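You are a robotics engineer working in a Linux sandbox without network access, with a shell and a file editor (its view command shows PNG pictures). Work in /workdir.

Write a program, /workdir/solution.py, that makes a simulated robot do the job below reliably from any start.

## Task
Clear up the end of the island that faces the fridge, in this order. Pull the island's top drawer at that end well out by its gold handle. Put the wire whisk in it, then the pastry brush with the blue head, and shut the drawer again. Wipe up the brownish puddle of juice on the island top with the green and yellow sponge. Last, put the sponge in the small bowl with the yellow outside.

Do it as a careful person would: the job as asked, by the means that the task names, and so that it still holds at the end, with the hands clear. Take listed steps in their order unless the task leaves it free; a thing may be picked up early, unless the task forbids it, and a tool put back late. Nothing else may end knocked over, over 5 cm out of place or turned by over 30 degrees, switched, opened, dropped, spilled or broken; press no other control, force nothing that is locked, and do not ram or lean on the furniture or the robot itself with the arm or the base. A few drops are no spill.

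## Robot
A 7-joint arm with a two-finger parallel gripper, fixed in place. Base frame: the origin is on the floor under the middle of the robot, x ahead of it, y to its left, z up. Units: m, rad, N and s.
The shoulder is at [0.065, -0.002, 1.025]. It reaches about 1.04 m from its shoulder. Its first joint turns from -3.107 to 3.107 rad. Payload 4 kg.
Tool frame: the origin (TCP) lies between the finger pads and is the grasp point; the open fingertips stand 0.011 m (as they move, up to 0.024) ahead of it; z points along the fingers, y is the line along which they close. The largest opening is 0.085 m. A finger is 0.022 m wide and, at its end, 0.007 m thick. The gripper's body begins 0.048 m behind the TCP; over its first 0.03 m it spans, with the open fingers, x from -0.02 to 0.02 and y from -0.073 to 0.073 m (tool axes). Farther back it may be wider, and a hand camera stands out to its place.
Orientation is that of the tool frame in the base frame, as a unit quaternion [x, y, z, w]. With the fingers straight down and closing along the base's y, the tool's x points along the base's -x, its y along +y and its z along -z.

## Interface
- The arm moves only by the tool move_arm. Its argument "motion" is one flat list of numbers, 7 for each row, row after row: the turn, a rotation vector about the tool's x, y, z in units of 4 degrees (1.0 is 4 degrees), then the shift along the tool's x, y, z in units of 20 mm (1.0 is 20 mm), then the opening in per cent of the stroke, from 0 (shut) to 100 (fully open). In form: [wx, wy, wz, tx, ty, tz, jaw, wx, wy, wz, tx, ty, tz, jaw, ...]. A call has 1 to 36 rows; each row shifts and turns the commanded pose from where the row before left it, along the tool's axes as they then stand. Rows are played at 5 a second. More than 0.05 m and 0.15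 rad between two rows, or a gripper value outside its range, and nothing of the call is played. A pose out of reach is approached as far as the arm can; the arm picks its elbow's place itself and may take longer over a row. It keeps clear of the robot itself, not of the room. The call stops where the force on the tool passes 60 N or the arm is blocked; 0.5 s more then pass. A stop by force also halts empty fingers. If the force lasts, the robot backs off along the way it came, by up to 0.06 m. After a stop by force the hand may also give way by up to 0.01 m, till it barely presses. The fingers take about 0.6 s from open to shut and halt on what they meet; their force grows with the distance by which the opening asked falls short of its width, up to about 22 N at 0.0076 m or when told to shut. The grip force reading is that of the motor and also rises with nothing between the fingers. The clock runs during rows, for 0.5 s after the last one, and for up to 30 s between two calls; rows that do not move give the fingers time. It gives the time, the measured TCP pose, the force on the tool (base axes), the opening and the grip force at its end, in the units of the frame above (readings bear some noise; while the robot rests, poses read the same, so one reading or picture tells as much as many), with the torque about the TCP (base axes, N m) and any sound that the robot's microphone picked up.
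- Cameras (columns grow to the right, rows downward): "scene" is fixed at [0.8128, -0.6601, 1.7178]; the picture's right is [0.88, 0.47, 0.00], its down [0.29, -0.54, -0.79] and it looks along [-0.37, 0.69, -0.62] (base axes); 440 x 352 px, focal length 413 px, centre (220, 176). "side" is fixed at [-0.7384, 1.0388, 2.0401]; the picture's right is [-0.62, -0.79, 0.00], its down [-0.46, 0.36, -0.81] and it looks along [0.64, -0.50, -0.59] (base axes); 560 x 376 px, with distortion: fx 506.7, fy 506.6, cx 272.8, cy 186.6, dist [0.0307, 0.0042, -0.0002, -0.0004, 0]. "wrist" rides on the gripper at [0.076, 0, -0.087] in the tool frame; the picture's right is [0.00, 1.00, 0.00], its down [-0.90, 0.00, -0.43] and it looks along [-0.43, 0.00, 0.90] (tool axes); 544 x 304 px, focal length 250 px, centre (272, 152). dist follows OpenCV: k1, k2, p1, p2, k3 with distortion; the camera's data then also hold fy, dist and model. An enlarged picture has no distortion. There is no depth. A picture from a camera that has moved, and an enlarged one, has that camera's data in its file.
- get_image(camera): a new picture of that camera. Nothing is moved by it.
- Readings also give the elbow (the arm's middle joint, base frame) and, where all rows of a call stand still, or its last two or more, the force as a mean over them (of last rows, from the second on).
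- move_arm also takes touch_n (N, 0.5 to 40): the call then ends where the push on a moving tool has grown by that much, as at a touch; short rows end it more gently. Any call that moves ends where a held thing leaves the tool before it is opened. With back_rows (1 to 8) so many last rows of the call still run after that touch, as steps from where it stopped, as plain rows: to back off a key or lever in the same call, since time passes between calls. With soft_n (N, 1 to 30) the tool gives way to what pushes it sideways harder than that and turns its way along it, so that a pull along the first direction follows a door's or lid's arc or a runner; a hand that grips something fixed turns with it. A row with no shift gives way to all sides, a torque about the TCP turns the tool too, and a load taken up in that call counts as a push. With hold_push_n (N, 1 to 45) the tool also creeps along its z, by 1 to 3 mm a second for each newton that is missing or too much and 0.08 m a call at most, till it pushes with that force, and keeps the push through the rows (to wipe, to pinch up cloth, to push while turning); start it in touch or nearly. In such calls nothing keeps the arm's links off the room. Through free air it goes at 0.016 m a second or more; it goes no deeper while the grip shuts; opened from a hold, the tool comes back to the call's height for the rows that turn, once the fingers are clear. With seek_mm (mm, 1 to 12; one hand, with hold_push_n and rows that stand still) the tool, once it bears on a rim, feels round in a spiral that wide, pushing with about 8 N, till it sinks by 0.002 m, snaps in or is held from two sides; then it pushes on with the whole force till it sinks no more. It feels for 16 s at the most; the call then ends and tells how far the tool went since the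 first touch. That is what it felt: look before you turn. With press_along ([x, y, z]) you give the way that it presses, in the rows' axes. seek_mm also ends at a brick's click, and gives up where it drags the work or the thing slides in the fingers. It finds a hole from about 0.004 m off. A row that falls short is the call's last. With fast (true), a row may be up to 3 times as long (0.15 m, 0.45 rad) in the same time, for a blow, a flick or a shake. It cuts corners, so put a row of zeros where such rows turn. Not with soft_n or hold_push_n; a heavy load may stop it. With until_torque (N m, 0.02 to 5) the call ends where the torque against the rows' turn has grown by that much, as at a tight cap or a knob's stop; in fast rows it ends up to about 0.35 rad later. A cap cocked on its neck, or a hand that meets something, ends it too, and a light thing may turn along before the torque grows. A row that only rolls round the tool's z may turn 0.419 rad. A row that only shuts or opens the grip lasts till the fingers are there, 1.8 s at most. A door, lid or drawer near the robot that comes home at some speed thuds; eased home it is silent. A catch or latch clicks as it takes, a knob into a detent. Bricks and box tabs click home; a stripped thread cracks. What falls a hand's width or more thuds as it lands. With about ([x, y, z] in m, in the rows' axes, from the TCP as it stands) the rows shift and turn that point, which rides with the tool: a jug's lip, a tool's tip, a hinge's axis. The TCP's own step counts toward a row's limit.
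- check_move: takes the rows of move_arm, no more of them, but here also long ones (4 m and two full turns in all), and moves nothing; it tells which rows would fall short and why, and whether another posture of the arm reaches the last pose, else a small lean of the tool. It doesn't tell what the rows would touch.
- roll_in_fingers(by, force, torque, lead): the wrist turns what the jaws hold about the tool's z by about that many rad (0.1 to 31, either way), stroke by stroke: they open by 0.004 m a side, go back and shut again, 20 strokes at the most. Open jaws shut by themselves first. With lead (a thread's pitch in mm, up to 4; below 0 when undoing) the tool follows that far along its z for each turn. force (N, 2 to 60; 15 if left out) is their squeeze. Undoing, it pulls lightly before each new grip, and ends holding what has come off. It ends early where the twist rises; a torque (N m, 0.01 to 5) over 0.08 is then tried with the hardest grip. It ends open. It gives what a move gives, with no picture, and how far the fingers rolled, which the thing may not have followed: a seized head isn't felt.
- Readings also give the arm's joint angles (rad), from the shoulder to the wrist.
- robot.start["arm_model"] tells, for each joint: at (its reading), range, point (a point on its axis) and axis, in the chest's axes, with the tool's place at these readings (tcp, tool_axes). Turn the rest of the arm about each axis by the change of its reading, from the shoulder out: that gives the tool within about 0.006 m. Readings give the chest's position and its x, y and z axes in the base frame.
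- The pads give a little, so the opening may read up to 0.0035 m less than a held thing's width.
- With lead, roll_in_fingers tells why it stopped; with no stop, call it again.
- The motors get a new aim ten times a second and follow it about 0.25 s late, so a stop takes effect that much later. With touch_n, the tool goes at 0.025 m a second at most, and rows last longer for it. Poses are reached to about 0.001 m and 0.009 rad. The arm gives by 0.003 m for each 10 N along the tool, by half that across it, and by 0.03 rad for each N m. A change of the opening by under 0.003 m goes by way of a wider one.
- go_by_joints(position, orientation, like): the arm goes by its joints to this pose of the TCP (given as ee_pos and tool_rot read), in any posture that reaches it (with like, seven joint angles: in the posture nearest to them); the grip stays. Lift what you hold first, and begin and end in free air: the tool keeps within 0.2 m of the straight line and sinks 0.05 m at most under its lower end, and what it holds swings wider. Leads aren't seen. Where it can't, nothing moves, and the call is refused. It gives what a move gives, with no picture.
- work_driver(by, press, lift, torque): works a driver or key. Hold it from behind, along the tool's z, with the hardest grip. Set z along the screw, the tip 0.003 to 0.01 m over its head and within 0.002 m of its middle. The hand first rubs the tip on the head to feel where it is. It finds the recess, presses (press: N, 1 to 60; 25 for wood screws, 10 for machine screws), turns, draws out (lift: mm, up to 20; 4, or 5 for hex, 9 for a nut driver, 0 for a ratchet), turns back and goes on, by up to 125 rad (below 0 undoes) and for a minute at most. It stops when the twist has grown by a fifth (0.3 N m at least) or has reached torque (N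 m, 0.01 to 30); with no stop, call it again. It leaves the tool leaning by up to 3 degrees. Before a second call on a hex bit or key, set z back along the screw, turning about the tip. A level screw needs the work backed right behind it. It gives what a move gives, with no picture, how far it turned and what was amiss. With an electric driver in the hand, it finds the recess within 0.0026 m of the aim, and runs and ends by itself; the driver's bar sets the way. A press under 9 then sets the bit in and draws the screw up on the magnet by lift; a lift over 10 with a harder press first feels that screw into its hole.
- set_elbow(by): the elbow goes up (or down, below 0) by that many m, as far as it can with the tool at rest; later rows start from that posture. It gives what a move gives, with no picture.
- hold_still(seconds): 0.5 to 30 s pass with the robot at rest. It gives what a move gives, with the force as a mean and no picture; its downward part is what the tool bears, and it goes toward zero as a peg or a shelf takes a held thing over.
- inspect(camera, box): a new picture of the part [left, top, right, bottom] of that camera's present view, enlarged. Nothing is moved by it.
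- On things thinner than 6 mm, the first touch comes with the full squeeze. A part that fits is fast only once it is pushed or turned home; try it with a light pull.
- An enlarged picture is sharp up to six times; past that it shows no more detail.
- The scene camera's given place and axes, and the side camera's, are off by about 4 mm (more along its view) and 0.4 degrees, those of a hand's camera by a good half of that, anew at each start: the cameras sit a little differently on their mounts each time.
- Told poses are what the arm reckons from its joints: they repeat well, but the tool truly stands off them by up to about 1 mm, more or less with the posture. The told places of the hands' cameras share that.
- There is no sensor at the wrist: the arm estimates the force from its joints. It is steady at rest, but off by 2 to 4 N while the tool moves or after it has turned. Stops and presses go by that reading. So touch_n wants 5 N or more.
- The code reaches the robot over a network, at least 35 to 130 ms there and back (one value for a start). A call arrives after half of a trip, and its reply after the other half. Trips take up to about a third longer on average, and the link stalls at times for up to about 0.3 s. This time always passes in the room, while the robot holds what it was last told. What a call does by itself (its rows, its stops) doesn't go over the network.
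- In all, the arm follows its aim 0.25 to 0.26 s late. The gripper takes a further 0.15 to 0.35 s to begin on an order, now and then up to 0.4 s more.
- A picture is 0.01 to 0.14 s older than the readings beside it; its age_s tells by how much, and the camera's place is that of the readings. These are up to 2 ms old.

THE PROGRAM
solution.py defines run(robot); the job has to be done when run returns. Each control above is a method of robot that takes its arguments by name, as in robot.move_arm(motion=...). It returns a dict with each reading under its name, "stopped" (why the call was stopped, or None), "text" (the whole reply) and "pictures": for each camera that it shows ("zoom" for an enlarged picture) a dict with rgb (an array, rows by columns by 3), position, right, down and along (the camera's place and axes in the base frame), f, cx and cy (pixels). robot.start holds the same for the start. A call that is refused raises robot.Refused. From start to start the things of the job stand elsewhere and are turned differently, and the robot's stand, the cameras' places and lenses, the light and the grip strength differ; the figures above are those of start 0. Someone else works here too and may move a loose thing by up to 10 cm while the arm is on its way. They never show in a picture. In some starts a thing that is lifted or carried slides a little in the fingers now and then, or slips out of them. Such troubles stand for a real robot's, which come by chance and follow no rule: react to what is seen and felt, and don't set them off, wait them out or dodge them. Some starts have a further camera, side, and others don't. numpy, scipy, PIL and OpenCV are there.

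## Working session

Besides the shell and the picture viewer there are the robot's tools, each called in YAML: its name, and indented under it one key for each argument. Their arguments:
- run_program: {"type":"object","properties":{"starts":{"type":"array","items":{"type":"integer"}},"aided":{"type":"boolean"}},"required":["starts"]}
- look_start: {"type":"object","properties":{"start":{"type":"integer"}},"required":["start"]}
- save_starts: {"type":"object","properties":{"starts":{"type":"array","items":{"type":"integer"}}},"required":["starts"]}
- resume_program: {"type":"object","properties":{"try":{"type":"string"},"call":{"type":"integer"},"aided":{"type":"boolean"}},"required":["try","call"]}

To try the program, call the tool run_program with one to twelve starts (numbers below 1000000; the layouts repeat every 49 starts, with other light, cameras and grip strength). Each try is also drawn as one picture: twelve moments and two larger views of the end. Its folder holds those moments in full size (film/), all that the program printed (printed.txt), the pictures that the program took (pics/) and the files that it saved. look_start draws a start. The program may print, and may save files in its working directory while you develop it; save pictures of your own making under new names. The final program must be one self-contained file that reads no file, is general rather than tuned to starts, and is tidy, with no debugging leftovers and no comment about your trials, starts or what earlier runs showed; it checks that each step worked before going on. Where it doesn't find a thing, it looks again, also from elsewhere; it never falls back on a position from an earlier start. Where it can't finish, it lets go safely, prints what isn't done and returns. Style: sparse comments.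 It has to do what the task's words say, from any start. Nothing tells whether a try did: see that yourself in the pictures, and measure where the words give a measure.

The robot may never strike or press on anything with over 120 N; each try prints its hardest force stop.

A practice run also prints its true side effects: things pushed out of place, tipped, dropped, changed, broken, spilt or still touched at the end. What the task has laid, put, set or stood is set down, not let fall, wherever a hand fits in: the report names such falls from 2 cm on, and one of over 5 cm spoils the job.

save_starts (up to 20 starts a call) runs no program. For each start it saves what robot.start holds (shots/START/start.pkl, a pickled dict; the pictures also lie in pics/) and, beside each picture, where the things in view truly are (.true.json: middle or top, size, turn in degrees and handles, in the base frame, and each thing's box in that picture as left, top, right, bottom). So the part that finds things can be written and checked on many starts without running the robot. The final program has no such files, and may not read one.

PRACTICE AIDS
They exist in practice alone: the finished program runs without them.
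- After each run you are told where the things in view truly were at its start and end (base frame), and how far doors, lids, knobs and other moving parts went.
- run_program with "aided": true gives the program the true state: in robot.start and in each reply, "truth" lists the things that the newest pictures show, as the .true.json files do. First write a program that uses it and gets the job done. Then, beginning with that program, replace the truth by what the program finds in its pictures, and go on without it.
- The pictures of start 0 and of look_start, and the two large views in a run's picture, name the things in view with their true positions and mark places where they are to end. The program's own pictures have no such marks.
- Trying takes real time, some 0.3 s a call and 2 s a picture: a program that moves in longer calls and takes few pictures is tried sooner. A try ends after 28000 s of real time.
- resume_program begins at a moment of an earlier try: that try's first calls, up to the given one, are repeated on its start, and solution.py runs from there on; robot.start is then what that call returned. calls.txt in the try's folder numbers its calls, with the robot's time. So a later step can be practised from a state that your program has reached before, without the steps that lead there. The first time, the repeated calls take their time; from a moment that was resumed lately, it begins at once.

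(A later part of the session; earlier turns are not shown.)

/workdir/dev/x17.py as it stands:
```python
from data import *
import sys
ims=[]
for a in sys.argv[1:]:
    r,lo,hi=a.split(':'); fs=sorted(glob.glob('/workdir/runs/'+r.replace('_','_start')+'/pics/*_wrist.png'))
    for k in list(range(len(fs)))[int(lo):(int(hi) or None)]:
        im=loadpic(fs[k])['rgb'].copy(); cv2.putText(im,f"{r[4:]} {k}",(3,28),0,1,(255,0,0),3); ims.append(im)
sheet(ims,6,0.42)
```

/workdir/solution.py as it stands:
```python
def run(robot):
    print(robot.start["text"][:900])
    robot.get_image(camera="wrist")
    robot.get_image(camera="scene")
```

```bash
cd /workdir; sed -n 196,336p solution.py
```

```text
# ---------------------------------------------------------------- motion

class Arm:
    def __init__(self, robot):
        self.robot = robot
        self.chain = Chain(robot.start)
        self.random = np.random.default_rng(0)
        self.note(robot.start)
        self.opening = min(self.width, STROKE)

    def note(self, reply):
        self.p = np.array(reply["ee_pos"])
        self.rot = Rotation.from_quat(reply["tool_rot"]).as_matrix()
        self.q = np.array(reply["joint angles"])
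        self.width, self.squeeze = reply["gripper_width"], reply["grip_force"]
        self.short = "out of reach" in reply["text"]
        self.stopped = reply["stopped"]
        return not (self.short or self.stopped)

    def rows(self, way, step, swing):
        rows, last = [], (self.p, self.rot)
        for goal in way:
            angle = Rotation.from_matrix(last[1].T @ goal[1]).magnitude()
            count = int(max(np.linalg.norm(goal[0] - last[0]) / step, angle / swing)) + 1
            for pose in between(last, goal, count):
                spin = Rotation.from_matrix(last[1].T @ pose[1]).as_rotvec(degrees=True) / 4
                rows.append([*spin, *(last[1].T @ (pose[0] - last[0]) / 0.02), 100 * (self.opening / STROKE)])
                last = pose
        return np.array(rows)

    def follow(self, way, step=0.035, swing=0.13, **options):
        """Go through the poses; tells whether the last one was reached."""
        rows = self.rows(way, step, swing)
        return all(self.note(self.robot.move_arm(motion=rows[k:k + 36].ravel().tolist(), **options))
                   for k in range(0, len(rows), 36))

    def move(self, p, rot=None, **options):
        return self.follow([(p, self.rot if rot is None else rot)], **options)

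    def grip(self, opening):
        self.opening = float(np.clip(opening, 0, STROKE))
        self.note(self.robot.move_arm(motion=[0, 0, 0, 0, 0, 0, 100 * (self.opening / STROKE)] * 2))

    def rank(self, ways, costs, boxes, seeds=10, stay=False):
        """Rate equally long ways of poses; gives (cost, index, first posture) of those that can be gone, best first."""
        chain = self.chain
        if not ways:
            return []
        seeds = 1 if stay else seeds
        index = np.repeat(np.arange(len(ways)), seeds)
        places = np.array([[pose[0] for pose in way] for way in ways])
        turns = np.array([[pose[1] for pose in way] for way in ways])
        q = self.random.normal([0, 0.6, 0, 1.3, 0, 1.0, 0], [0.4, 0.3, 0.6, 0.3, 0.9, 0.4, 1.7], (len(index), 7))
        toward = places[index, 0] - chain.shoulder
        q[:, 0] += np.arctan2(toward[:, 1], toward[:, 0])
        q[::seeds] = self.q
        q = np.clip(q, chain.low, chain.high)
        first, margin, room = None, np.full(len(q), 1.0), np.full(len(q), 1.0)
        for k in range(places.shape[1]):
            q, miss = chain.solve(q, places[index, k], turns[index, k], 5 if k else 25)
            first = q if first is None else first
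            margin, room = np.minimum(margin, chain.margin(q)), np.minimum(room, chain.room(q, boxes))
            keep = (miss < 0.002) & (margin > 0.03) & (room > 0)
            q, first, index, margin, room = q[keep], first[keep], index[keep], margin[keep], room[keep]
            if not len(q):
                return []
        total = (np.array(costs)[index] + 12 * np.maximum(0, 0.5 - margin) ** 2 + 40 * np.maximum(0, 0.05 - room)
                 + 0.1 * np.linalg.norm(first - self.q, axis=1) + 0.2 * np.abs(first[:, 2]) + 0.5 * (first[:, 5] < 0))
        best = {}
        for k in np.argsort(total):
            best.setdefault(index[k], (total[k], index[k], first[k]))
        return list(best.values())

    def route(self, goal, boxes, wanted):
        """Corner postures of a clear path to the goal, from two random trees that grow toward each other."""
        chain, start, hand = self.chain, self.q, hand_balls(max(self.width, self.opening))
        ends = chain.room(np.array([start, goal]), boxes, hand) - 0.004

        def free(a, b):
            q = np.linspace(a, b, int(np.abs(b - a).max() / 0.04) + 2)
            need = np.minimum(ends[0] + 0.04 * np.abs(q - start).max(1), ends[1] + 0.04 * np.abs(q - goal).max(1))
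            return (chain.room(q, boxes, hand) > np.minimum(need, wanted)).all()

        def nearest(tree, q):
            return min(tree, key=lambda branch: np.abs(branch[-1] - q).sum())

        path, trees = [start, goal], [[[start]], [[goal]]]
        for k in range(0 if free(start, goal) else 1000):
            path = None
            aim = start + (goal - start) * self.random.uniform() + self.random.normal(0, 0.3 + k / 800, 7)
            aim = np.clip(aim, chain.low + 0.15, chain.high - 0.15)
            branch = nearest(trees[k % 2], aim)
            new = branch[-1] + (aim - branch[-1]) * min(1, 0.4 / np.linalg.norm(aim - branch[-1]))
            if free(branch[-1], new):
                trees[k % 2].append(branch + [new])
                other = nearest(trees[1 - k % 2], new)
                if free(new, other[-1]):
                    path = (branch + [new] + other[::-1])[::-1 if k % 2 else 1]
                    break
        if path is None:
            return None
        path = [q for a, b in zip(path, path[1:]) for q in np.linspace(a, b, 5)[1:]]
        corners = [start]
        while path:
            k = next(k for k in range(len(path) - 1, -1, -1) if k == 0 or free(corners[-1], path[k]))
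            corners.append(path[k])
            path = path[k + 1:]
        return corners

    def settle(self, q):
        """Take up the posture q, which is close by."""
        _, _, p, rot = self.chain.forward(q)
        try:
            return self.note(self.robot.go_by_joints(
                position=p[0].tolist(), orientation=Rotation.from_matrix(rot[0]).as_quat().tolist(), like=q.tolist()))
        except self.robot.Refused:
            return np.linalg.norm(self.p - p[0]) < 0.01

    def travel(self, goal, boxes):
        """Take the empty hand through free air to a posture."""
        corners = self.route(goal, boxes, 0.035) or self.route(goal, boxes, 0.018)
        if corners is None:
            return False
        for a, b in zip(corners, corners[1:]):
            stages = np.linspace(a, b, int(np.abs((b - a) * [1, 1, 1, 1, 0.8, 0.8, 0.4]).max() / 0.8) + 2)
            for before, q in zip(stages, stages[1:]):
                _, _, p, rot = self.chain.forward(np.linspace(before, q, 5)[1:])
                arrived = self.follow(list(zip(p, rot)))
                if self.stopped or ((not arrived or np.abs(self.q - q).max() > 0.12) and not self.settle(q)):
                    return False
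        return True

    def begin(self, ways, costs, boxes, seeds=10, on_the_way=None):
        """Go to the first pose of the best way; gives its index."""
        for _, index, q in self.rank(ways, costs, boxes, seeds)[:5]:
            if self.travel(q, on_the_way or boxes):
                return index
        raise NoWay("the arm finds no way there")
```

```bash
cd /workdir; md5sum solution.py dev/final_v9.py; cat > solution.py <<'E'
def run(robot):
    print(robot.start["text"][:900])
    robot.get_image(camera="wrist")
    robot.get_image(camera="scene")
E
```

```text
255e27a973b29ee5ced00c0e506e87e3  solution.py
255e27a973b29ee5ced00c0e506e87e3  dev/final_v9.py
```

resume_program:
  try: "069_start1251"
  call: 70

```text
start 1251: the program ran to its end; ended at 186 s after 2 calls; force stops 0; side effects: sponge was laid on the spill, not wiped over it; picture: runs/072_start1251/film.png
truly, at the start (base frame, m): left top drawer middle [0.568, 0.454, 0.766], slid to 0.0 (shut 0.0, open 0.46); whisk middle [0.22, 0.67, 0.937], turned 90.0 degrees; pastry brush middle [0.376, 0.319, 0.916], turned 125.0 degrees; sponge middle [0.229, 0.301, 0.926]; cereal bowl middle [0.402, 0.704, 0.944], turned -155.0 degrees
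truly, at the end (base frame, m): left top drawer middle [0.568, 0.057, 0.766], slid to 0.3975 (shut 0.0, open 0.46); whisk middle [0.429, 0.255, 0.756], turned 161.0 degrees; linen drawer top [0.568, 0.109, 0.742], turned 0.0 degrees; pastry brush middle [0.376, 0.319, 0.916], turned 125.0 degrees; sponge middle [0.229, 0.301, 0.926]; cereal bowl middle [0.402, 0.704, 0.944], turned -155.0 degrees; oven glove middle [0.738, 0.071, 0.756], turned 90.0 degrees
truly, parts that move: left top drawer slides from 0 (shut) to 460 (open) mm: 0 at the start, 0 to 397.6 on the way, 397.5 at the end; left pantry door turns from 0 (shut) to 95 (open) degrees: 0 at the start, 0 to 0 on the way, 0 at the end; right pantry door turns from 0 (shut) to 105 (open) degrees: 0 at the start, 0 to 0 on the way, 0 at the end
time_s: 185.4
ee_pos: [0.4685, 0.1637, 0.9089]
tool_rot: [-0.014, 0.986, 0.12, -0.118]
ft_force: [-0.6, -0.7, 1.5]
moment: [0.14, -0.19, 0.02]
gripper_width: 0.0
grip_force: 18.3
joint angles: [-0.326, 0.763, -0.894, 1.566, 0.272, 1.18, 2.606]
elbow: [0.3301, -0.0989, 1.332]
joints allow a turn about the tool's z of: [6.283, -1.222]
chest position: [0.0001, -0.0001, 1.0246]
chest axes: [[1.0, 0.0, 0.0], [0.0, 1.0, 0.0], [0.0, 0.0, 1.0]]
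heard: thud
stopped in row 14: the held thing left the tool; the commanded pose is now the measured one
```

resume_program:
  try: "071_start1267"
  call: 63

```text
start 1267: the program ran to its end; ended at 161 s after 2 calls; force stops 0; side effects: sponge was laid on the spill, not wiped over it; picture: runs/073_start1267/film.png
truly, at the start (base frame, m): left top drawer middle [0.718, 0.554, 0.766], slid to 0.0 (shut 0.0, open 0.46); whisk middle [0.37, 0.77, 0.937], turned 90.0 degrees; pastry brush middle [0.66, 0.436, 0.916], turned 31.0 degrees; sponge middle [0.376, 0.551, 0.926]; cereal bowl middle [0.623, 0.793, 0.944], turned 81.0 degrees
truly, at the end (base frame, m): left top drawer middle [0.718, 0.153, 0.766], slid to 0.4012 (shut 0.0, open 0.46); whisk middle [0.611, 0.3, 0.756], turned 2.0 degrees; linen drawer top [0.718, 0.206, 0.742], turned 0.0 degrees; pastry brush middle [0.66, 0.436, 0.916], turned 31.0 degrees; sponge middle [0.376, 0.551, 0.926]; cereal bowl middle [0.623, 0.793, 0.944], turned 81.0 degrees; oven glove middle [0.888, 0.168, 0.756], turned 90.0 degrees
truly, parts that move: left top drawer slides from 0 (shut) to 460 (open) mm: 0 at the start, 0 to 401.2 on the way, 401.2 at the end; left pantry door turns from 0 (shut) to 95 (open) degrees: 0 at the start, 0 to 0 on the way, 0 at the end; right pantry door turns from 0 (shut) to 105 (open) degrees: 0 at the start, 0 to 0 on the way, 0 at the end
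time_s: 161.0
ee_pos: [0.5659, 0.2631, 0.8742]
tool_rot: [0.963, -0.028, 0.242, -0.118]
ft_force: [-1.9, -0.6, -0.7]
moment: [0.22, -0.23, 0.06]
gripper_width: 0.0
grip_force: 16.3
joint angles: [0.639, 0.539, 0.195, 1.943, -0.473, 0.138, -0.105]
elbow: [0.2379, 0.1251, 1.3849]
joints allow a turn about the tool's z of: [3.665, -4.887]
chest position: [-0.0002, 0.0001, 1.025]
chest axes: [[1.0, 0.0, 0.0], [0.0, 1.0, 0.0], [0.0, 0.0, 1.0]]
stopped in row 28: the held thing left the tool; the commanded pose is now the measured one
```

resume_program:
  try: "071_start1273"
  call: 91

```text
start 1273: the program ran to its end; ended at 206 s after 2 calls; force stops 0; side effects: sponge was laid on the spill, not wiped over it; picture: runs/074_start1273/film.png
truly, at the start (base frame, m): left top drawer middle [0.568, 0.554, 0.766], slid to 0.0 (shut 0.0, open 0.46); whisk middle [0.185, 0.751, 0.937], turned -77.0 degrees; pastry brush middle [0.355, 0.413, 0.916], turned 88.0 degrees; sponge middle [0.194, 0.4, 0.926]; cereal bowl middle [0.478, 0.775, 0.944], turned 82.0 degrees
truly, at the end (base frame, m): left top drawer middle [0.568, 0.156, 0.766], slid to 0.3984 (shut 0.0, open 0.46); whisk middle [0.471, 0.27, 0.769], turned 0.0 degrees; linen drawer top [0.568, 0.209, 0.742], turned 0.0 degrees; pastry brush middle [0.513, 0.062, 0.748], turned 2.0 degrees; sponge middle [0.194, 0.4, 0.926]; cereal bowl middle [0.478, 0.775, 0.944], turned 82.0 degrees; oven glove middle [0.738, 0.171, 0.756], turned 90.0 degrees
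truly, parts that move: left top drawer slides from 0 (shut) to 460 (open) mm: 0 at the start, 0 to 398.4 on the way, 398.4 at the end; kitchen scale tare button slides from 0 (shut) to 2 (open) mm: -0 at the start, -0 to -0 on the way, -0 at the end; right pantry door turns from 0 (shut) to 105 (open) degrees: 0 at the start, 0 to 0 on the way, 0 at the end; left pantry door turns from 0 (shut) to 95 (open) degrees: 0 at the start, 0 to 0 on the way, 0 at the end
time_s: 205.6
ee_pos: [0.5011, 0.0591, 0.9367]
tool_rot: [1.0, -0.003, 0.002, 0.003]
ft_force: [1.3, 0.5, 0.4]
moment: [0.02, 0.11, -0.15]
gripper_width: 0.0
grip_force: 22.1
joint angles: [0.279, 0.428, 0.206, 1.689, -0.093, 1.031, -0.049]
elbow: [0.2298, 0.043, 1.4068]
joints allow a turn about the tool's z of: [4.014, -4.189]
chest position: [0.0002, -0.0, 1.0247]
chest axes: [[1.0, 0.0, 0.0], [0.0, 1.0, 0.0], [0.0, 0.0, 1.0]]
heard: thud
stopped in row 8: the held thing left the tool; the commanded pose is now the measured one
```

```bash
cd /workdir; cp dev/final_v9.py solution.py; md5sum solution.py; ls runs | tail -4
```

```text
255e27a973b29ee5ced00c0e506e87e3  solution.py
071_start1276
072_start1251
073_start1267
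074_start1273
```

run_program:
  starts: [1277,1278,1279,1280,1281,1282,1283,1284,1285,1286,1287,1288]

```text
start 1277: the program ran to its end; ended at 205 s after 94 calls; force stops 0; side effects: none; picture: runs/075_start1277/film.png
truly, at the start (base frame, m): left top drawer middle [0.581, 0.132, 0.766], slid to 0.0 (shut 0.0, open 0.46); whisk middle [0.477, 0.52, 0.937], turned -120.0 degrees; pastry brush middle [0.254, 0.248, 0.916], turned -69.0 degrees; sponge middle [0.357, 0.326, 0.926]; cereal bowl middle [0.641, 0.422, 0.944], turned -16.0 degrees
truly, at the end (base frame, m): left top drawer middle [0.581, 0.132, 0.766], slid to 0.0 (shut 0.0, open 0.46); whisk middle [0.477, 0.52, 0.937], turned -120.0 degrees; pastry brush middle [0.254, 0.248, 0.916], turned -69.0 degrees; sponge middle [0.641, 0.422, 0.95]; cereal bowl middle [0.641, 0.422, 0.944], turned -16.0 degrees; serving bowl middle [0.757, 0.658, 0.96], turned -45.0 degrees; apple middle [0.727, 0.675, 0.955], turned -45.0 degrees; lemon middle [0.898, 0.332, 0.938], turned -45.0 degrees; orange middle [0.795, 0.65, 0.956], turned -6.0 degrees; water jug middle [0.933, 0.481, 1.015], turned -105.0 degrees; kitchen scale middle [0.877, 0.141, 0.919], turned -45.0 degrees
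truly, parts that move: left top drawer slides from 0 (shut) to 460 (open) mm: 0 at the start, 0 to 31.7 on the way, 0 at the end; kitchen scale tare button slides from 0 (shut) to 2 (open) mm: -0 at the start, -0 to -0 on the way, -0 at the end; right pantry door turns from 0 (shut) to 105 (open) degrees: 0 at the start, 0 to 0 on the way, 0 at the end; left pantry door turns from 0 (shut) to 95 (open) degrees: 0 at the start, 0 to 0 on the way, 0 at the end; dial turns from 0 (shut) to 355 (open) degrees: 0 at the start, 0 to 0 on the way, 0 at the end
Not done: pulling the drawer well out and putting the whisk and the brush in (it meets the robot's pedestal after 0.03 m, too little for the hand)

start 1278: the program ran to its end; ended at 302 s after 129 calls; force stops 0; side effects: none; picture: runs/075_start1278/film.png
truly, at the start (base frame, m): left top drawer middle [0.722, 0.061, 0.766], slid to 0.0 (shut 0.0, open 0.46); whisk middle [0.629, 0.46, 0.937], turned 45.0 degrees; pastry brush middle [0.498, 0.089, 0.916], turned 109.0 degrees; sponge middle [0.409, 0.246, 0.926]; cereal bowl middle [0.842, 0.284, 0.944], turned -121.0 degrees
truly, at the end (base frame, m): left top drawer middle [0.722, 0.061, 0.766], slid to 0.0 (shut 0.0, open 0.46); whisk middle [0.566, 0.122, 0.769], turned 134.0 degrees; pastry brush middle [0.661, -0.006, 0.748], turned -45.0 degrees; sponge middle [0.845, 0.285, 0.951]; cereal bowl middle [0.842, 0.284, 0.944], turned -121.0 degrees; lemon middle [1.039, 0.262, 0.938], turned -45.0 degrees; kitchen scale middle [1.018, 0.071, 0.919], turned -45.0 degrees; water jug middle [1.075, 0.411, 1.015], turned -105.0 degrees; serving bowl middle [0.898, 0.587, 0.96], turned -45.0 degrees; apple middle [0.868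, 0.604, 0.955], turned -45.0 degrees; orange middle [0.936, 0.579, 0.956], turned -6.0 degrees; kitchen scale tare button middle [0.996, -0.029, 0.929], slid to -0.0 (shut 0.0, open 0.002)
truly, parts that move: left top drawer slides from 0 (shut) to 460 (open) mm: 0 at the start, 0 to 197 on the way, 0 at the end; kitchen scale tare button slides from 0 (shut) to 2 (open) mm: -0 at the start, -0 to -0 on the way, -0 at the end; left pantry door turns from 0 (shut) to 95 (open) degrees: 0 at the start, 0 to 0 on the way, 0 at the end; right pantry door turns from 0 (shut) to 105 (open) degrees: 0 at the start, 0 to 0 on the way, 0 at the end; dial turns from 0 (shut) to 355 (open) degrees: 0 at the start, 0 to 0 on the way, 0 at the end
All done.

start 1279: the program ran to its end; ended at 301 s after 135 calls; force stops 0; side effects: none; picture: runs/075_start1279/film.png
truly, at the start (base frame, m): left top drawer middle [0.518, 0.604, 0.766], slid to 0.0 (shut 0.0, open 0.46); whisk middle [0.17, 0.82, 0.937], turned 90.0 degrees; pastry brush middle [0.319, 0.469, 0.916], turned 13.0 degrees; sponge middle [0.236, 0.576, 0.926]; cereal bowl middle [0.318, 0.855, 0.944], turned 117.0 degrees
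truly, at the end (base frame, m): left top drawer middle [0.518, 0.604, 0.766], slid to 0.0 (shut 0.0, open 0.46); whisk middle [0.329, 0.53, 0.769], turned 179.0 degrees; pastry brush middle [0.52, 0.505, 0.748], turned 0.0 degrees; sponge middle [0.32, 0.862, 0.952]; cereal bowl middle [0.318, 0.855, 0.944], turned 117.0 degrees; apple middle [0.237, 1.091, 0.955], turned 0.0 degrees; serving bowl middle [0.27, 1.1, 0.96], turned 0.0 degrees; orange middle [0.303, 1.121, 0.956], turned 39.0 degrees
truly, parts that move: left top drawer slides from 0 (shut) to 460 (open) mm: 0 at the start, 0 to 182.5 on the way, 0 at the end; kitchen scale tare button slides from 0 (shut) to 2 (open) mm: -0 at the start, -0 to -0 on the way, -0 at the end; left pantry door turns from 0 (shut) to 95 (open) degrees: 0 at the start, 0 to 0 on the way, 0 at the end; right pantry door turns from 0 (shut) to 105 (open) degrees: 0 at the start, 0 to 0 on the way, 0 at the end
All done.

start 1280: the program ran to its end; ended at 178 s after 77 calls; force stops 0; side effects: none; picture: runs/075_start1280/film.png
truly, at the start (base frame, m): left top drawer middle [0.418, 0.504, 0.766], slid to 0.0 (shut 0.0, open 0.46); whisk middle [0.07, 0.72, 0.937], turned 90.0 degrees; pastry brush middle [0.166, 0.342, 0.916], turned -31.0 degrees; sponge middle [0.042, 0.509, 0.926]; cereal bowl middle [0.303, 0.77, 0.944], turned 174.0 degrees
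truly, at the end (base frame, m): left top drawer middle [0.418, 0.504, 0.766], slid to 0.0 (shut 0.0, open 0.46); whisk middle [0.07, 0.72, 0.937], turned 90.0 degrees; pastry brush middle [0.166, 0.342, 0.916], turned -31.0 degrees; sponge middle [0.303, 0.773, 0.951]; cereal bowl middle [0.303, 0.77, 0.944], turned 174.0 degrees; lemon middle [0.5, 0.87, 0.938], turned 0.0 degrees; water jug middle [0.42, 1.0, 1.015], turned -60.0 degrees; serving bowl middle [0.17, 1.0, 0.96], turned 0.0 degrees; apple middle [0.137, 0.991, 0.955], turned 0.0 degrees; orange middle [0.203, 1.021, 0.956], turned 39.0 degrees; kitchen scale middle [0.62, 0.72, 0.919], turned 0.0 degrees
truly, parts that move: left top drawer slides from 0 (shut) to 460 (open) mm: 0 at the start, 0 to 82.5 on the way, 0 at the end; left pantry door turns from 0 (shut) to 95 (open) degrees: 0 at the start, 0 to 0 on the way, 0 at the end; right pantry door turns from 0 (shut) to 105 (open) degrees: 0 at the start, 0 to 0 on the way, 0 at the end; kitchen scale tare button slides from 0 (shut) to 2 (open) mm: -0 at the start, -0 to -0 on the way, -0 at the end; dial turns from 0 (shut) to 355 (open) degrees: 0 at the start, 0 to 0 on the way, 0 at the end
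Not done: pulling the drawer well out and putting the whisk and the brush in (it meets the robot's pedestal after 0.08 m, too little for the hand)

start 1281: the program ran to its end; ended at 377 s after 162 calls; force stops 0; side effects: none; picture: runs/075_start1281/film.png
truly, at the start (base frame, m): left top drawer middle [0.518, 0.604, 0.766], slid to 0.0 (shut 0.0, open 0.46); whisk middle [0.17, 0.82, 0.937], turned 90.0 degrees; pastry brush middle [0.172, 0.464, 0.916], turned -27.0 degrees; sponge middle [0.276, 0.6, 0.926]; cereal bowl middle [0.312, 0.86, 0.944], turned 97.0 degrees
truly, at the end (base frame, m): left top drawer middle [0.518, 0.604, 0.766], slid to 0.0 (shut 0.0, open 0.46); whisk middle [0.333, 0.522, 0.769], turned -179.0 degrees; pastry brush middle [0.518, 0.505, 0.748], turned 0.0 degrees; sponge middle [0.315, 0.867, 0.952]; cereal bowl middle [0.312, 0.86, 0.944], turned 97.0 degrees; apple middle [0.237, 1.091, 0.955], turned 0.0 degrees; serving bowl middle [0.27, 1.1, 0.96], turned 0.0 degrees; orange middle [0.303, 1.121, 0.956], turned 39.0 degrees
truly, parts that move: left top drawer slides from 0 (shut) to 460 (open) mm: 0 at the start, 0 to 182.5 on the way, 0 at the end; kitchen scale tare button slides from 0 (shut) to 2 (open) mm: -0 at the start, -0 to -0 on the way, -0 at the end; right pantry door turns from 0 (shut) to 105 (open) degrees: 0 at the start, 0 to 0 on the way, 0 at the end; left pantry door turns from 0 (shut) to 95 (open) degrees: 0 at the start, 0 to 0 on the way, 0 at the end
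Trying again: the whisk slipped out.
Trying again: the whisk slipped out.
Trying again: the brush does not go into the drawer.
All done.

start 1282: the program ran to its end; ended at 324 s after 141 calls; force stops 0; side effects: none; picture: runs/075_start1282/film.png
truly, at the start (base frame, m): left top drawer middle [0.568, 0.554, 0.766], slid to 0.0 (shut 0.0, open 0.46); whisk middle [0.22, 0.77, 0.937], turned 90.0 degrees; pastry brush middle [0.323, 0.444, 0.916], turned 2.0 degrees; sponge middle [0.216, 0.553, 0.926]; cereal bowl middle [0.448, 0.812, 0.944], turned -86.0 degrees
truly, at the end (base frame, m): left top drawer middle [0.568, 0.554, 0.766], slid to 0.0 (shut 0.0, open 0.46); whisk middle [0.382, 0.667, 0.769], turned 179.0 degrees; pastry brush middle [0.466, 0.459, 0.748], turned 0.0 degrees; sponge middle [0.451, 0.818, 0.951]; cereal bowl middle [0.448, 0.812, 0.944], turned -86.0 degrees; lemon middle [0.65, 0.92, 0.938], turned 0.0 degrees; apple middle [0.287, 1.041, 0.955], turned 0.0 degrees; serving bowl middle [0.32, 1.05, 0.96], turned 0.0 degrees; orange middle [0.353, 1.071, 0.956], turned 39.0 degrees; water jug middle [0.57, 1.05, 1.015], turned -60.0 degrees; kitchen scale middle [0.77, 0.77, 0.919], turned 0.0 degrees
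truly, parts that move: left top drawer slides from 0 (shut) to 460 (open) mm: 0 at the start, 0 to 398.2 on the way, 0 at the end; kitchen scale tare button slides from 0 (shut) to 2 (open) mm: -0 at the start, -0 to -0 on the way, -0 at the end; left pantry door turns from 0 (shut) to 95 (open) degrees: 0 at the start, 0 to 0 on the way, 0 at the end; right pantry door turns from 0 (shut) to 105 (open) degrees: 0 at the start, 0 to 0 on the way, 0 at the end
All done.

start 1283: the program ran to its end; ended at 324 s after 140 calls; force stops 0; side effects: none; picture: runs/075_start1283/film.png
truly, at the start (base frame, m): left top drawer middle [0.618, 0.504, 0.766], slid to 0.0 (shut 0.0, open 0.46); whisk middle [0.27, 0.72, 0.937], turned 90.0 degrees; pastry brush middle [0.319, 0.368, 0.916], turned -20.0 degrees; sponge middle [0.307, 0.492, 0.926]; cereal bowl middle [0.502, 0.732, 0.944], turned 149.0 degrees
truly, at the end (base frame, m): left top drawer middle [0.618, 0.504, 0.766], slid to 0.0003 (shut 0.0, open 0.46); whisk middle [0.469, 0.616, 0.769], turned 180.0 degrees; pastry brush middle [0.449, 0.405, 0.748], turned 0.0 degrees; sponge middle [0.502, 0.734, 0.95]; cereal bowl middle [0.502, 0.732, 0.944], turned 149.0 degrees; lemon middle [0.7, 0.87, 0.938], turned 0.0 degrees; apple middle [0.337, 0.991, 0.955], turned 0.0 degrees; serving bowl middle [0.37, 1.0, 0.96], turned 0.0 degrees; orange middle [0.403, 1.021, 0.956], turned 39.0 degrees; water jug middle [0.62, 1.0, 1.015], turned -60.0 degrees; kitchen scale middle [0.82, 0.72, 0.919], turned 0.0 degrees
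truly, parts that move: left top drawer slides from 0 (shut) to 460 (open) mm: 0 at the start, 0 to 397.1 on the way, 0.3 at the end; left pantry door turns from 0 (shut) to 95 (open) degrees: 0 at the start, 0 to 0 on the way, 0 at the end; right pantry door turns from 0 (shut) to 105 (open) degrees: 0 at the start, 0 to 0 on the way, 0 at the end; kitchen scale tare button slides from 0 (shut) to 2 (open) mm: -0 at the start, -0 to -0 on the way, -0 at the end
All done.

start 1284: the program ran to its end; ended at 410 s after 184 calls; force stops 0; side effects: none; picture: runs/075_start1284/film.png
truly, at the start (base frame, m): left top drawer middle [0.368, 0.554, 0.766], slid to 0.0 (shut 0.0, open 0.46); whisk middle [0.003, 0.696, 0.937], turned 74.0 degrees; pastry brush middle [0.149, 0.457, 0.916], turned -178.0 degrees; sponge middle [0.025, 0.386, 0.926]; cereal bowl middle [0.18, 0.785, 0.944], turned -107.0 degrees
truly, at the end (base frame, m): left top drawer middle [0.368, 0.554, 0.766], slid to 0.0 (shut 0.0, open 0.46); whisk middle [0.288, 0.556, 0.769], turned 98.0 degrees; pastry brush middle [0.271, 0.496, 0.767], turned 74.0 degrees; sponge middle [0.182, 0.791, 0.952]; cereal bowl middle [0.18, 0.785, 0.944], turned -107.0 degrees; apple middle [0.087, 1.041, 0.955], turned 0.0 degrees; serving bowl middle [0.12, 1.05, 0.96], turned 0.0 degrees; lemon middle [0.45, 0.92, 0.938], turned 0.0 degrees; orange middle [0.153, 1.071, 0.956], turned 39.0 degrees; water jug middle [0.37, 1.05, 1.015], turned -60.0 degrees
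truly, parts that move: left top drawer slides from 0 (shut) to 460 (open) mm: 0 at the start, 0 to 132.5 on the way, 0 at the end; kitchen scale tare button slides from 0 (shut) to 2 (open) mm: -0 at the start, -0 to -0 on the way, -0 at the end; right pantry door turns from 0 (shut) to 105 (open) degrees: 0 at the start, 0 to 0 on the way, 0 at the end; left pantry door turns from 0 (shut) to 95 (open) degrees: 0 at the start, 0 to 0 on the way, 0 at the end; dial turns from 0 (shut) to 355 (open) degrees: 0 at the start, 0 to 0 on the way, 0 at the end
Trying again: the arm finds no way there.
All done.

start 1285: the program ran to its end; ended at 360 s after 147 calls; force stops 0; side effects: none; picture: runs/075_start1285/film.png
truly, at the start (base frame, m): left top drawer middle [0.793, -0.151, 0.766], slid to 0.0 (shut 0.0, open 0.46); whisk middle [0.622, 0.21, 0.937], turned 41.0 degrees; pastry brush middle [0.595, -0.059, 0.916], turned 141.0 degrees; sponge middle [0.535, -0.148, 0.926]; cereal bowl middle [0.832, 0.142, 0.944], turned -68.0 degrees
truly, at the end (base frame, m): left top drawer middle [0.793, -0.151, 0.766], slid to -0.0 (shut 0.0, open 0.46); whisk middle [0.745, 0.045, 0.768], turned -46.0 degrees; pastry brush middle [0.623, -0.118, 0.748], turned 135.0 degrees; sponge middle [0.833, 0.143, 0.95]; cereal bowl middle [0.832, 0.142, 0.944], turned -68.0 degrees; apple middle [0.939, 0.392, 0.955], turned -45.0 degrees; serving bowl middle [0.969, 0.375, 0.96], turned -45.0 degrees; orange middle [1.007, 0.367, 0.956], turned -6.0 degrees; lemon middle [1.11, 0.05, 0.938], turned -45.0 degrees; water jug middle [1.145, 0.198, 1.015], turned -105.0 degrees
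truly, parts that move: left top drawer slides from 0 (shut) to 460 (open) mm: 0 at the start, 0 to 400.6 on the way, -0 at the end; kitchen scale tare button slides from 0 (shut) to 2 (open) mm: -0 at the start, -0 to -0 on the way, -0 at the end; left pantry door turns from 0 (shut) to 95 (open) degrees: 0 at the start, 0 to 0 on the way, 0 at the end; right pantry door turns from 0 (shut) to 105 (open) degrees: 0 at the start, 0 to 0 on the way, 0 at the end
All done.

start 1286: the program ran to its end; ended at 335 s after 135 calls; force stops 0; side effects: none; picture: runs/075_start1286/film.png
truly, at the start (base frame, m): left top drawer middle [0.618, 0.504, 0.766], slid to 0.0 (shut 0.0, open 0.46); whisk middle [0.27, 0.72, 0.937], turned 90.0 degrees; pastry brush middle [0.408, 0.36, 0.916], turned 23.0 degrees; sponge middle [0.264, 0.511, 0.926]; cereal bowl middle [0.516, 0.764, 0.944], turned 96.0 degrees
truly, at the end (base frame, m): left top drawer middle [0.618, 0.504, 0.766], slid to 0.0 (shut 0.0, open 0.46); whisk middle [0.43, 0.617, 0.756], turned 178.0 degrees; pastry brush middle [0.485, 0.407, 0.748], turned 0.0 degrees; sponge middle [0.523, 0.774, 0.954]; cereal bowl middle [0.516, 0.764, 0.944], turned 96.0 degrees; lemon middle [0.7, 0.87, 0.938], turned 0.0 degrees; apple middle [0.337, 0.991, 0.955], turned 0.0 degrees; serving bowl middle [0.37, 1.0, 0.96], turned 0.0 degrees; orange middle [0.403, 1.021, 0.956], turned 39.0 degrees; water jug middle [0.62, 1.0, 1.015], turned -60.0 degrees; kitchen scale middle [0.82, 0.72, 0.919], turned 0.0 degrees
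truly, parts that move: left top drawer slides from 0 (shut) to 460 (open) mm: 0 at the start, 0 to 401.8 on the way, 0 at the end; left pantry door turns from 0 (shut) to 95 (open) degrees: 0 at the start, 0 to 0 on the way, 0 at the end; right pantry door turns from 0 (shut) to 105 (open) degrees: 0 at the start, 0 to 0 on the way, 0 at the end; kitchen scale tare button slides from 0 (shut) to 2 (open) mm: -0 at the start, -0 to -0 on the way, -0 at the end; dial turns from 0 (shut) to 355 (open) degrees: 0 at the start, 0 to 0 on the way, 0 at the end
All done.

start 1287: the program ran to its end; ended at 193 s after 85 calls; force stops 0; side effects: none; picture: runs/075_start1287/film.png
truly, at the start (base frame, m): left top drawer middle [0.652, 0.132, 0.766], slid to 0.0 (shut 0.0, open 0.46); whisk middle [0.558, 0.531, 0.937], turned 45.0 degrees; pastry brush middle [0.429, 0.281, 0.916], turned -150.0 degrees; sponge middle [0.479, 0.137, 0.926]; cereal bowl middle [0.766, 0.344, 0.944], turned 132.0 degrees
truly, at the end (base frame, m): left top drawer middle [0.652, 0.132, 0.766], slid to 0.0 (shut 0.0, open 0.46); whisk middle [0.558, 0.531, 0.937], turned 45.0 degrees; pastry brush middle [0.429, 0.281, 0.916], turned -150.0 degrees; sponge middle [0.766, 0.345, 0.95]; cereal bowl middle [0.766, 0.344, 0.944], turned 132.0 degrees; lemon middle [0.969, 0.333, 0.938], turned -45.0 degrees; kitchen scale middle [0.947, 0.142, 0.919], turned -45.0 degrees; water jug middle [1.004, 0.481, 1.015], turned -105.0 degrees; kitchen scale tare button middle [0.926, 0.042, 0.929], slid to -0.0 (shut 0.0, open 0.002); serving bowl middle [0.827, 0.658, 0.96], turned -45.0 degrees; apple middle [0.797, 0.675, 0.955], turned -45.0 degrees; orange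 middle [0.865, 0.65, 0.956], turned -6.0 degrees
truly, parts that move: left top drawer slides from 0 (shut) to 460 (open) mm: 0 at the start, 0 to 97 on the way, 0 at the end; kitchen scale tare button slides from 0 (shut) to 2 (open) mm: -0 at the start, -0 to -0 on the way, -0 at the end; right pantry door turns from 0 (shut) to 105 (open) degrees: 0 at the start, 0 to 0 on the way, 0 at the end; left pantry door turns from 0 (shut) to 95 (open) degrees: 0 at the start, 0 to 0 on the way, 0 at the end; dial turns from 0 (shut) to 355 (open) degrees: 0 at the start, 0 to 0 on the way, 0 at the end
Not done: pulling the drawer well out and putting the whisk and the brush in (it meets the robot's pedestal after 0.10 m, too little for the hand)

start 1288: the program ran to its end; ended at 323 s after 132 calls; force stops 0; side effects: none; picture: runs/075_start1288/film.png
truly, at the start (base frame, m): left top drawer middle [0.793, -0.08, 0.766], slid to 0.0 (shut 0.0, open 0.46); whisk middle [0.7, 0.318, 0.937], turned 45.0 degrees; pastry brush middle [0.643, -0.05, 0.916], turned 138.0 degrees; sponge middle [0.595, 0.122, 0.926]; cereal bowl middle [0.847, 0.204, 0.944], turned 76.0 degrees
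truly, at the end (base frame, m): left top drawer middle [0.793, -0.08, 0.766], slid to 0.0 (shut 0.0, open 0.46); whisk middle [0.772, 0.105, 0.769], turned 138.0 degrees; pastry brush middle [0.599, -0.025, 0.748], turned 135.0 degrees; sponge middle [0.851, 0.206, 0.951]; cereal bowl middle [0.847, 0.204, 0.944], turned 76.0 degrees; apple middle [0.939, 0.463, 0.955], turned -45.0 degrees; serving bowl middle [0.969, 0.445, 0.96], turned -45.0 degrees; orange middle [1.007, 0.437, 0.956], turned -6.0 degrees; lemon middle [1.11, 0.12, 0.938], turned -45.0 degrees; water jug middle [1.146, 0.269, 1.015], turned -105.0 degrees
truly, parts that move: left top drawer slides from 0 (shut) to 460 (open) mm: 0 at the start, 0 to 400.3 on the way, 0 at the end; kitchen scale tare button slides from 0 (shut) to 2 (open) mm: -0 at the start, -0 to -0 on the way, -0 at the end; left pantry door turns from 0 (shut) to 95 (open) degrees: 0 at the start, 0 to 0 on the way, 0 at the end; right pantry door turns from 0 (shut) to 105 (open) degrees: 0 at the start, 0 to 0 on the way, 0 at the end
Trying again: the whisk slipped out.
All done.
```

```bash
cd /workdir; md5sum solution.py; ls runs | tail -3; cd dev; python3 x17.py 075_1281:9:33 075_1288:9:21; cp v.png v1.png
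```

```text
255e27a973b29ee5ced00c0e506e87e3  solution.py
075_start1286
075_start1287
075_start1288
```

View /workdir/dev/v1.png

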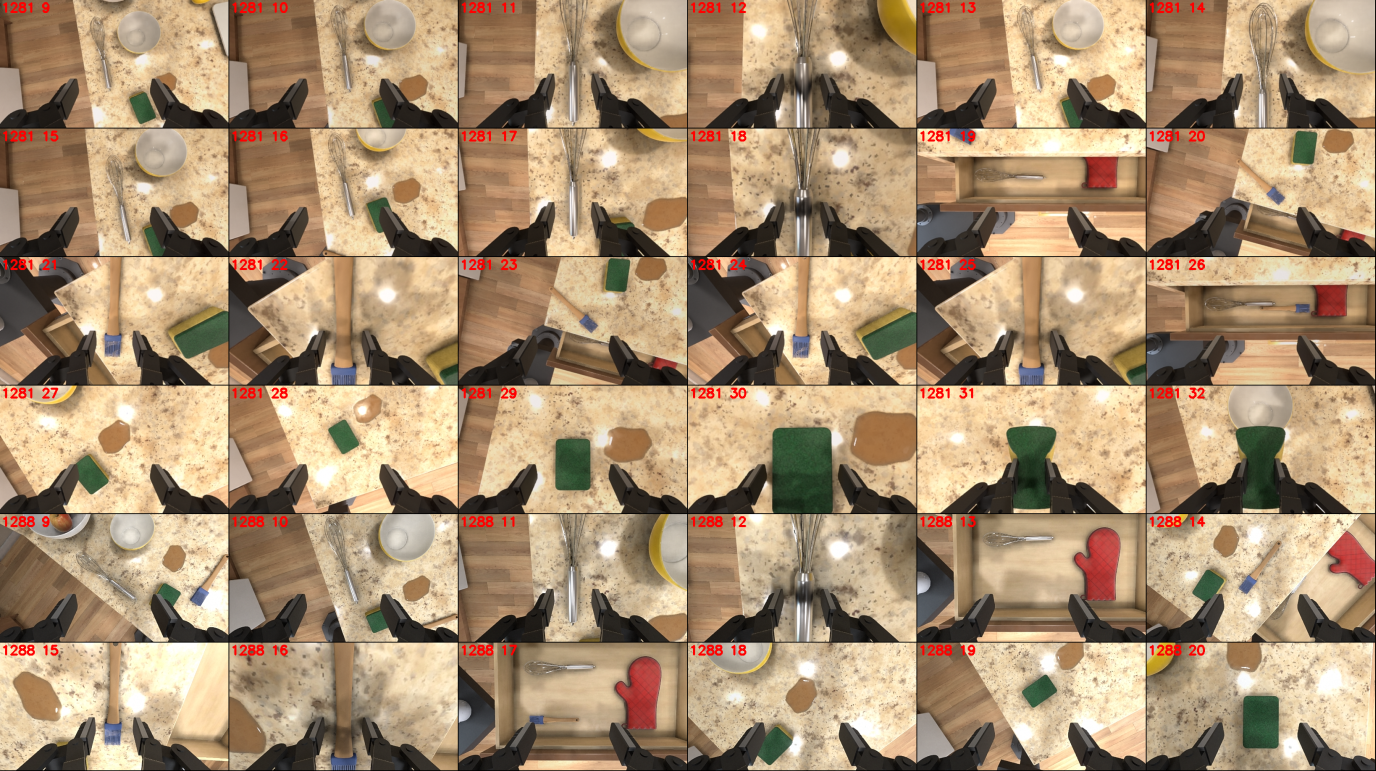

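```bash
cd /workdir; diff dev/final_v7.py dev/final_v9.py | grep -v "^---" | cut -c1-170 | head -220; sed -n 50,75p runs/075_start1288/calls.txt | tr '\n' ';'
```

```text
344a345,348
> WHITE = 245
> STONE_YELLOW = 0.12
> 
> 
440a445,447
>         self.washed_out = self.ground[0] > np.log(WHITE) and self.ground[1] + self.ground[2] < 0.18
>         if self.washed_out:
>             self.ground[2] = max(self.ground[2], STONE_YELLOW)
451c458
<         """Steel is grey where it shines and dark where it does not."""
>         """Steel is grey where it shines and dark where it does not. Dark edges tell it from washed-out stone."""
453c460,461
<         return np.minimum(self.greyness() + dark / 2, 1)
>         edged = ndimage.grey_closing(np.clip(-20 * (self.light + self.red), 0, 1), 13) if self.washed_out else 1
>         return np.minimum(self.greyness() * edged + dark / 2, 1)
458c466
<         return np.clip((self.red - lost) / 0.13, 0, 2.2)
>         return np.clip((self.yellow if self.washed_out else self.red - lost) / 0.13, 0, 2.2)
519c527,528
<     vote = blur((total - 0.25 * pairs) / np.maximum(pairs, 1), 1.5)[::2, ::2]
>     white = np.all([(rgb.min(2) > WHITE) | ~seen for rgb, seen in (view.sample(grid.points) for view in views)], 0)
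>     vote = blur((total + (0.5 * white - 0.25) * pairs) / np.maximum(pairs, 1), 1.5)[::2, ::2]
1392c1401
<         for rise in (0, 0.016, 0.035, 0.055):
>         for rise in (0, 0.016, 0.035, 0.075 if hold.thing is SPONGE else 0.055):
1470c1479
<         rim = [Balls(BOWL_BALLS, self.bowl, np.eye(3))]
>         rim, clear = [Balls(BOWL_BALLS, self.bowl, np.eye(3))], self.bowl[2] + BOWL_HEIGHT + 0.04
1478,1479c1487,1488
<             over = p + UP * (self.bowl[2] + BOWL_HEIGHT + 0.018 + Balls(hold.with_hand(), p, rot).reach(-UP))
<             high = (at_height(start[0], self.bowl[2] + BOWL_HEIGHT + 0.018 + hold.tcp[2]), start[1])
>             over = p + UP * (clear + Balls(hold.with_hand(), p, rot).reach(-UP))
>             high = (at_height(start[0], clear + hold.tcp[2]), start[1])
1484a1494
>         """The sponge hangs askew from fingers that lean sideways, so these are the last choice."""
1487,1489c1497,1498
<         if self.bowl is None:
<             return [(way, 0)]
<         return [(way + onward, cost) for onward, cost in self.ways_into_bowl(hold, way[-1])]
>         ends = [([], 0)] if self.bowl is None else self.ways_into_bowl(hold, way[-1])
>         return [(way + end, cost + abs(hold.roll) / 14) for end, cost in ends]
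1599a1609,1615
>     def bowl_gone(self):
>         """Tells whether the bowl has left its place under the hand. A washed-out picture shows no rim from so near."""
>         if Map(self.views[-1], self.island, 0.0, 0.01).washed_out:
>             return False
>         rims = find_rims(self.picture(), self.island, self.bowl, 0.2, least=0.06)
>         return all(np.linalg.norm(rim.place - self.bowl) > 0.02 for rim in rims)
> 
1611,1612c1627
<         rims = find_rims(self.picture(), self.island, self.bowl, 0.2, least=0.06)
<         if arm.p[2] < down[2] + 0.02 and any(np.linalg.norm(rim.place - self.bowl) < 0.02 for rim in rims):
>         if arm.p[2] < down[2] + 0.02 and not self.bowl_gone():
1618c1633
<         arm.move(at_height(arm.p, over[2] + 0.03), rot, step=0.015)
>         arm.move(at_height(arm.p, over[2] + 0.01), rot, step=0.015)
50 135.9 s move_arm;51 137.0 s go_by_joints;52 137.1 s get_image;53 142.2 s move_arm;54 142.3 s get_image;55 159.3 s move_arm;56 161.1 s go_by_joints;57 161.2 s get_image;58 162.5 s move_arm;59 164.9 s move_arm;60 165.0 s get_image;61 166.8 s move_arm;62 168.2 s move_arm;63 172.9 s move_arm;64 178.8 s move_arm;65 180.8 s move_arm;66 181.6 s move_arm;67 184.1 s move_arm;68 185.8 s go_by_joints;69 188.0 s move_arm;70 189.7 s go_by_joints;71 189.8 s get_image;72 193.9 s move_arm;73 196.1 s move_arm;74 197.4 s go_by_joints;75 197.5 s get_image;
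```

```bash
cd /workdir; cat > solution.py <<'E'
import numpy as np
from scipy.spatial.transform import Rotation
def run(robot):
    s = robot.start
    p, R = np.array(s["ee_pos"]), Rotation.from_quat(s["tool_rot"]).as_matrix()
    print("tcp", p, "width", s["gripper_width"], "squeeze", s["grip_force"], "z", R[:, 2].round(2))
    for cam in ("wrist", "scene"):
        r = robot.get_image(camera=cam)
        t = r.get("truth")
        for e in (t if isinstance(t, list) else [t]):
            if any(k in str(e)[:60] for k in ("whisk", "brush")):
                print(cam, str(e)[:200])
                try:
                    print("   in tool", (R.T @ (np.array(e["middle"]) - p)).round(4))
                except Exception as x:
                    print(x)
E
```

```text
(no output)
```

resume_program:
  try: "075_start1288"
  call: 63
  aided: true

```text
start 1288: the program ran to its end; ended at 173 s after 2 calls; force stops 0; side effects: whisk is still touched; sponge was laid on the spill, not wiped over it; picture: runs/076_start1288/film.png
truly, at the start (base frame, m): left top drawer middle [0.793, -0.08, 0.766], slid to 0.0 (shut 0.0, open 0.46); whisk middle [0.7, 0.318, 0.937], turned 45.0 degrees; pastry brush middle [0.643, -0.05, 0.916], turned 138.0 degrees; sponge middle [0.595, 0.122, 0.926]; cereal bowl middle [0.847, 0.204, 0.944], turned 76.0 degrees
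truly, at the end (base frame, m): left top drawer middle [0.51, -0.363, 0.766], slid to 0.4003 (shut 0.0, open 0.46); whisk middle [0.477, -0.179, 0.985], turned 134.0 degrees; linen drawer top [0.547, -0.326, 0.742], turned -45.0 degrees; pastry brush middle [0.643, -0.05, 0.916], turned 138.0 degrees; sponge middle [0.595, 0.122, 0.926]; cereal bowl middle [0.847, 0.204, 0.944], turned 76.0 degrees; oven glove middle [0.641, -0.474, 0.756], turned 45.0 degrees
truly, parts that move: left top drawer slides from 0 (shut) to 460 (open) mm: 0 at the start, 0 to 400.3 on the way, 400.3 at the end; kitchen scale tare button slides from 0 (shut) to 2 (open) mm: -0 at the start, -0 to -0 on the way, -0 at the end; left pantry door turns from 0 (shut) to 95 (open) degrees: 0 at the start, 0 to 0 on the way, 0 at the end; right pantry door turns from 0 (shut) to 105 (open) degrees: 0 at the start, 0 to 0 on the way, 0 at the end
tcp [ 0.5158 -0.2155  0.9848] width 0.0201 squeeze 35.2 z [-0.    0.34 -0.94]
wrist {'name': 'whisk', 'centre': [0.477, -0.179, 0.985], 'size': [0.289, 0.056, 0.053], 'yaw': 134.0, 'tilt': 15, 'foot_top_z': [0.951, 1.019], 'handles': [[0.536, -0.233, 0.973]]}
'middle'
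wrist {'name': 'pastry brush', 'centre': [0.643, -0.05, 0.916], 'size': [0.206, 0.036, 0.011], 'yaw': 138.0, 'tilt': 0, 'foot_top_z': [0.91, 0.921], 'handles': [[0.672, -0.076, 0.915]]}
'middle'
scene {'name': 'whisk', 'centre': [0.477, -0.179, 0.985], 'size': [0.289, 0.056, 0.053], 'yaw': 134.0, 'tilt': 16, 'foot_top_z': [0.952, 1.019], 'handles': [[0.536, -0.233, 0.973]]}
'middle'
scene {'name': 'pastry brush', 'centre': [0.643, -0.05, 0.916], 'size': [0.206, 0.036, 0.011], 'yaw': 138.0, 'tilt': 0, 'foot_top_z': [0.91, 0.921], 'handles': [[0.672, -0.076, 0.915]]}
'middle'
```

resume_program:
  try: "071_start1273"
  call: 90
  aided: true

```text
start 1273: the program ran to its end; ended at 204 s after 2 calls; force stops 0; side effects: pastry brush is still touched; sponge was laid on the spill, not wiped over it; picture: runs/077_start1273/film.png
truly, at the start (base frame, m): left top drawer middle [0.568, 0.554, 0.766], slid to 0.0 (shut 0.0, open 0.46); whisk middle [0.185, 0.751, 0.937], turned -77.0 degrees; pastry brush middle [0.355, 0.413, 0.916], turned 88.0 degrees; sponge middle [0.194, 0.4, 0.926]; cereal bowl middle [0.478, 0.775, 0.944], turned 82.0 degrees
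truly, at the end (base frame, m): left top drawer middle [0.568, 0.156, 0.766], slid to 0.3984 (shut 0.0, open 0.46); whisk middle [0.471, 0.27, 0.769], turned 0.0 degrees; linen drawer top [0.568, 0.209, 0.742], turned 0.0 degrees; pastry brush middle [0.5, 0.059, 0.946], turned 0.0 degrees; sponge middle [0.194, 0.4, 0.926]; cereal bowl middle [0.478, 0.775, 0.944], turned 82.0 degrees; oven glove middle [0.738, 0.171, 0.756], turned 90.0 degrees
truly, parts that move: left top drawer slides from 0 (shut) to 460 (open) mm: 0 at the start, 0 to 398.4 on the way, 398.4 at the end; kitchen scale tare button slides from 0 (shut) to 2 (open) mm: -0 at the start, -0 to -0 on the way, -0 at the end; right pantry door turns from 0 (shut) to 105 (open) degrees: 0 at the start, 0 to 0 on the way, 0 at the end; left pantry door turns from 0 (shut) to 95 (open) degrees: 0 at the start, 0 to 0 on the way, 0 at the end
tcp [0.5004 0.0586 0.9653] width 0.0203 squeeze 28.0 z [ 0.01 -0.01 -1.  ]
wrist {'name': 'whisk', 'centre': [0.471, 0.27, 0.769], 'size': [0.289, 0.056, 0.053], 'yaw': 0.0, 'tilt': 0, 'foot_top_z': [0.742, 0.795], 'handles': [[0.391, 0.268, 0.756]]}
'middle'
wrist {'name': 'pastry brush', 'centre': [0.5, 0.059, 0.946], 'size': [0.206, 0.036, 0.011], 'yaw': 0.0, 'tilt': 1, 'foot_top_z': [0.94, 0.952], 'handles': [[0.462, 0.059, 0.945]]}
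'middle'
scene {'name': 'whisk', 'centre': [0.471, 0.27, 0.769], 'size': [0.289, 0.056, 0.053], 'yaw': 0.0, 'tilt': 0, 'foot_top_z': [0.742, 0.795], 'handles': [[0.391, 0.268, 0.756]]}
'middle'
scene {'name': 'pastry brush', 'centre': [0.5, 0.059, 0.946], 'size': [0.206, 0.036, 0.011], 'yaw': 0.0, 'tilt': 1, 'foot_top_z': [0.94, 0.952], 'handles': [[0.462, 0.059, 0.945]]}
'middle'
```

```bash
cd /workdir; cp dev/final_v9.py solution.py; md5sum solution.py; ls runs | tail -2; ls runs/076*/pics runs/077*/pics | tail -30
```

```text
255e27a973b29ee5ced00c0e506e87e3  solution.py
076_start1288
077_start1273
runs/076_start1288/pics:
083_wrist.json
083_wrist.png
084_scene.json
084_scene.png

runs/077_start1273/pics:
115_wrist.json
115_wrist.png
116_scene.json
116_scene.png
```

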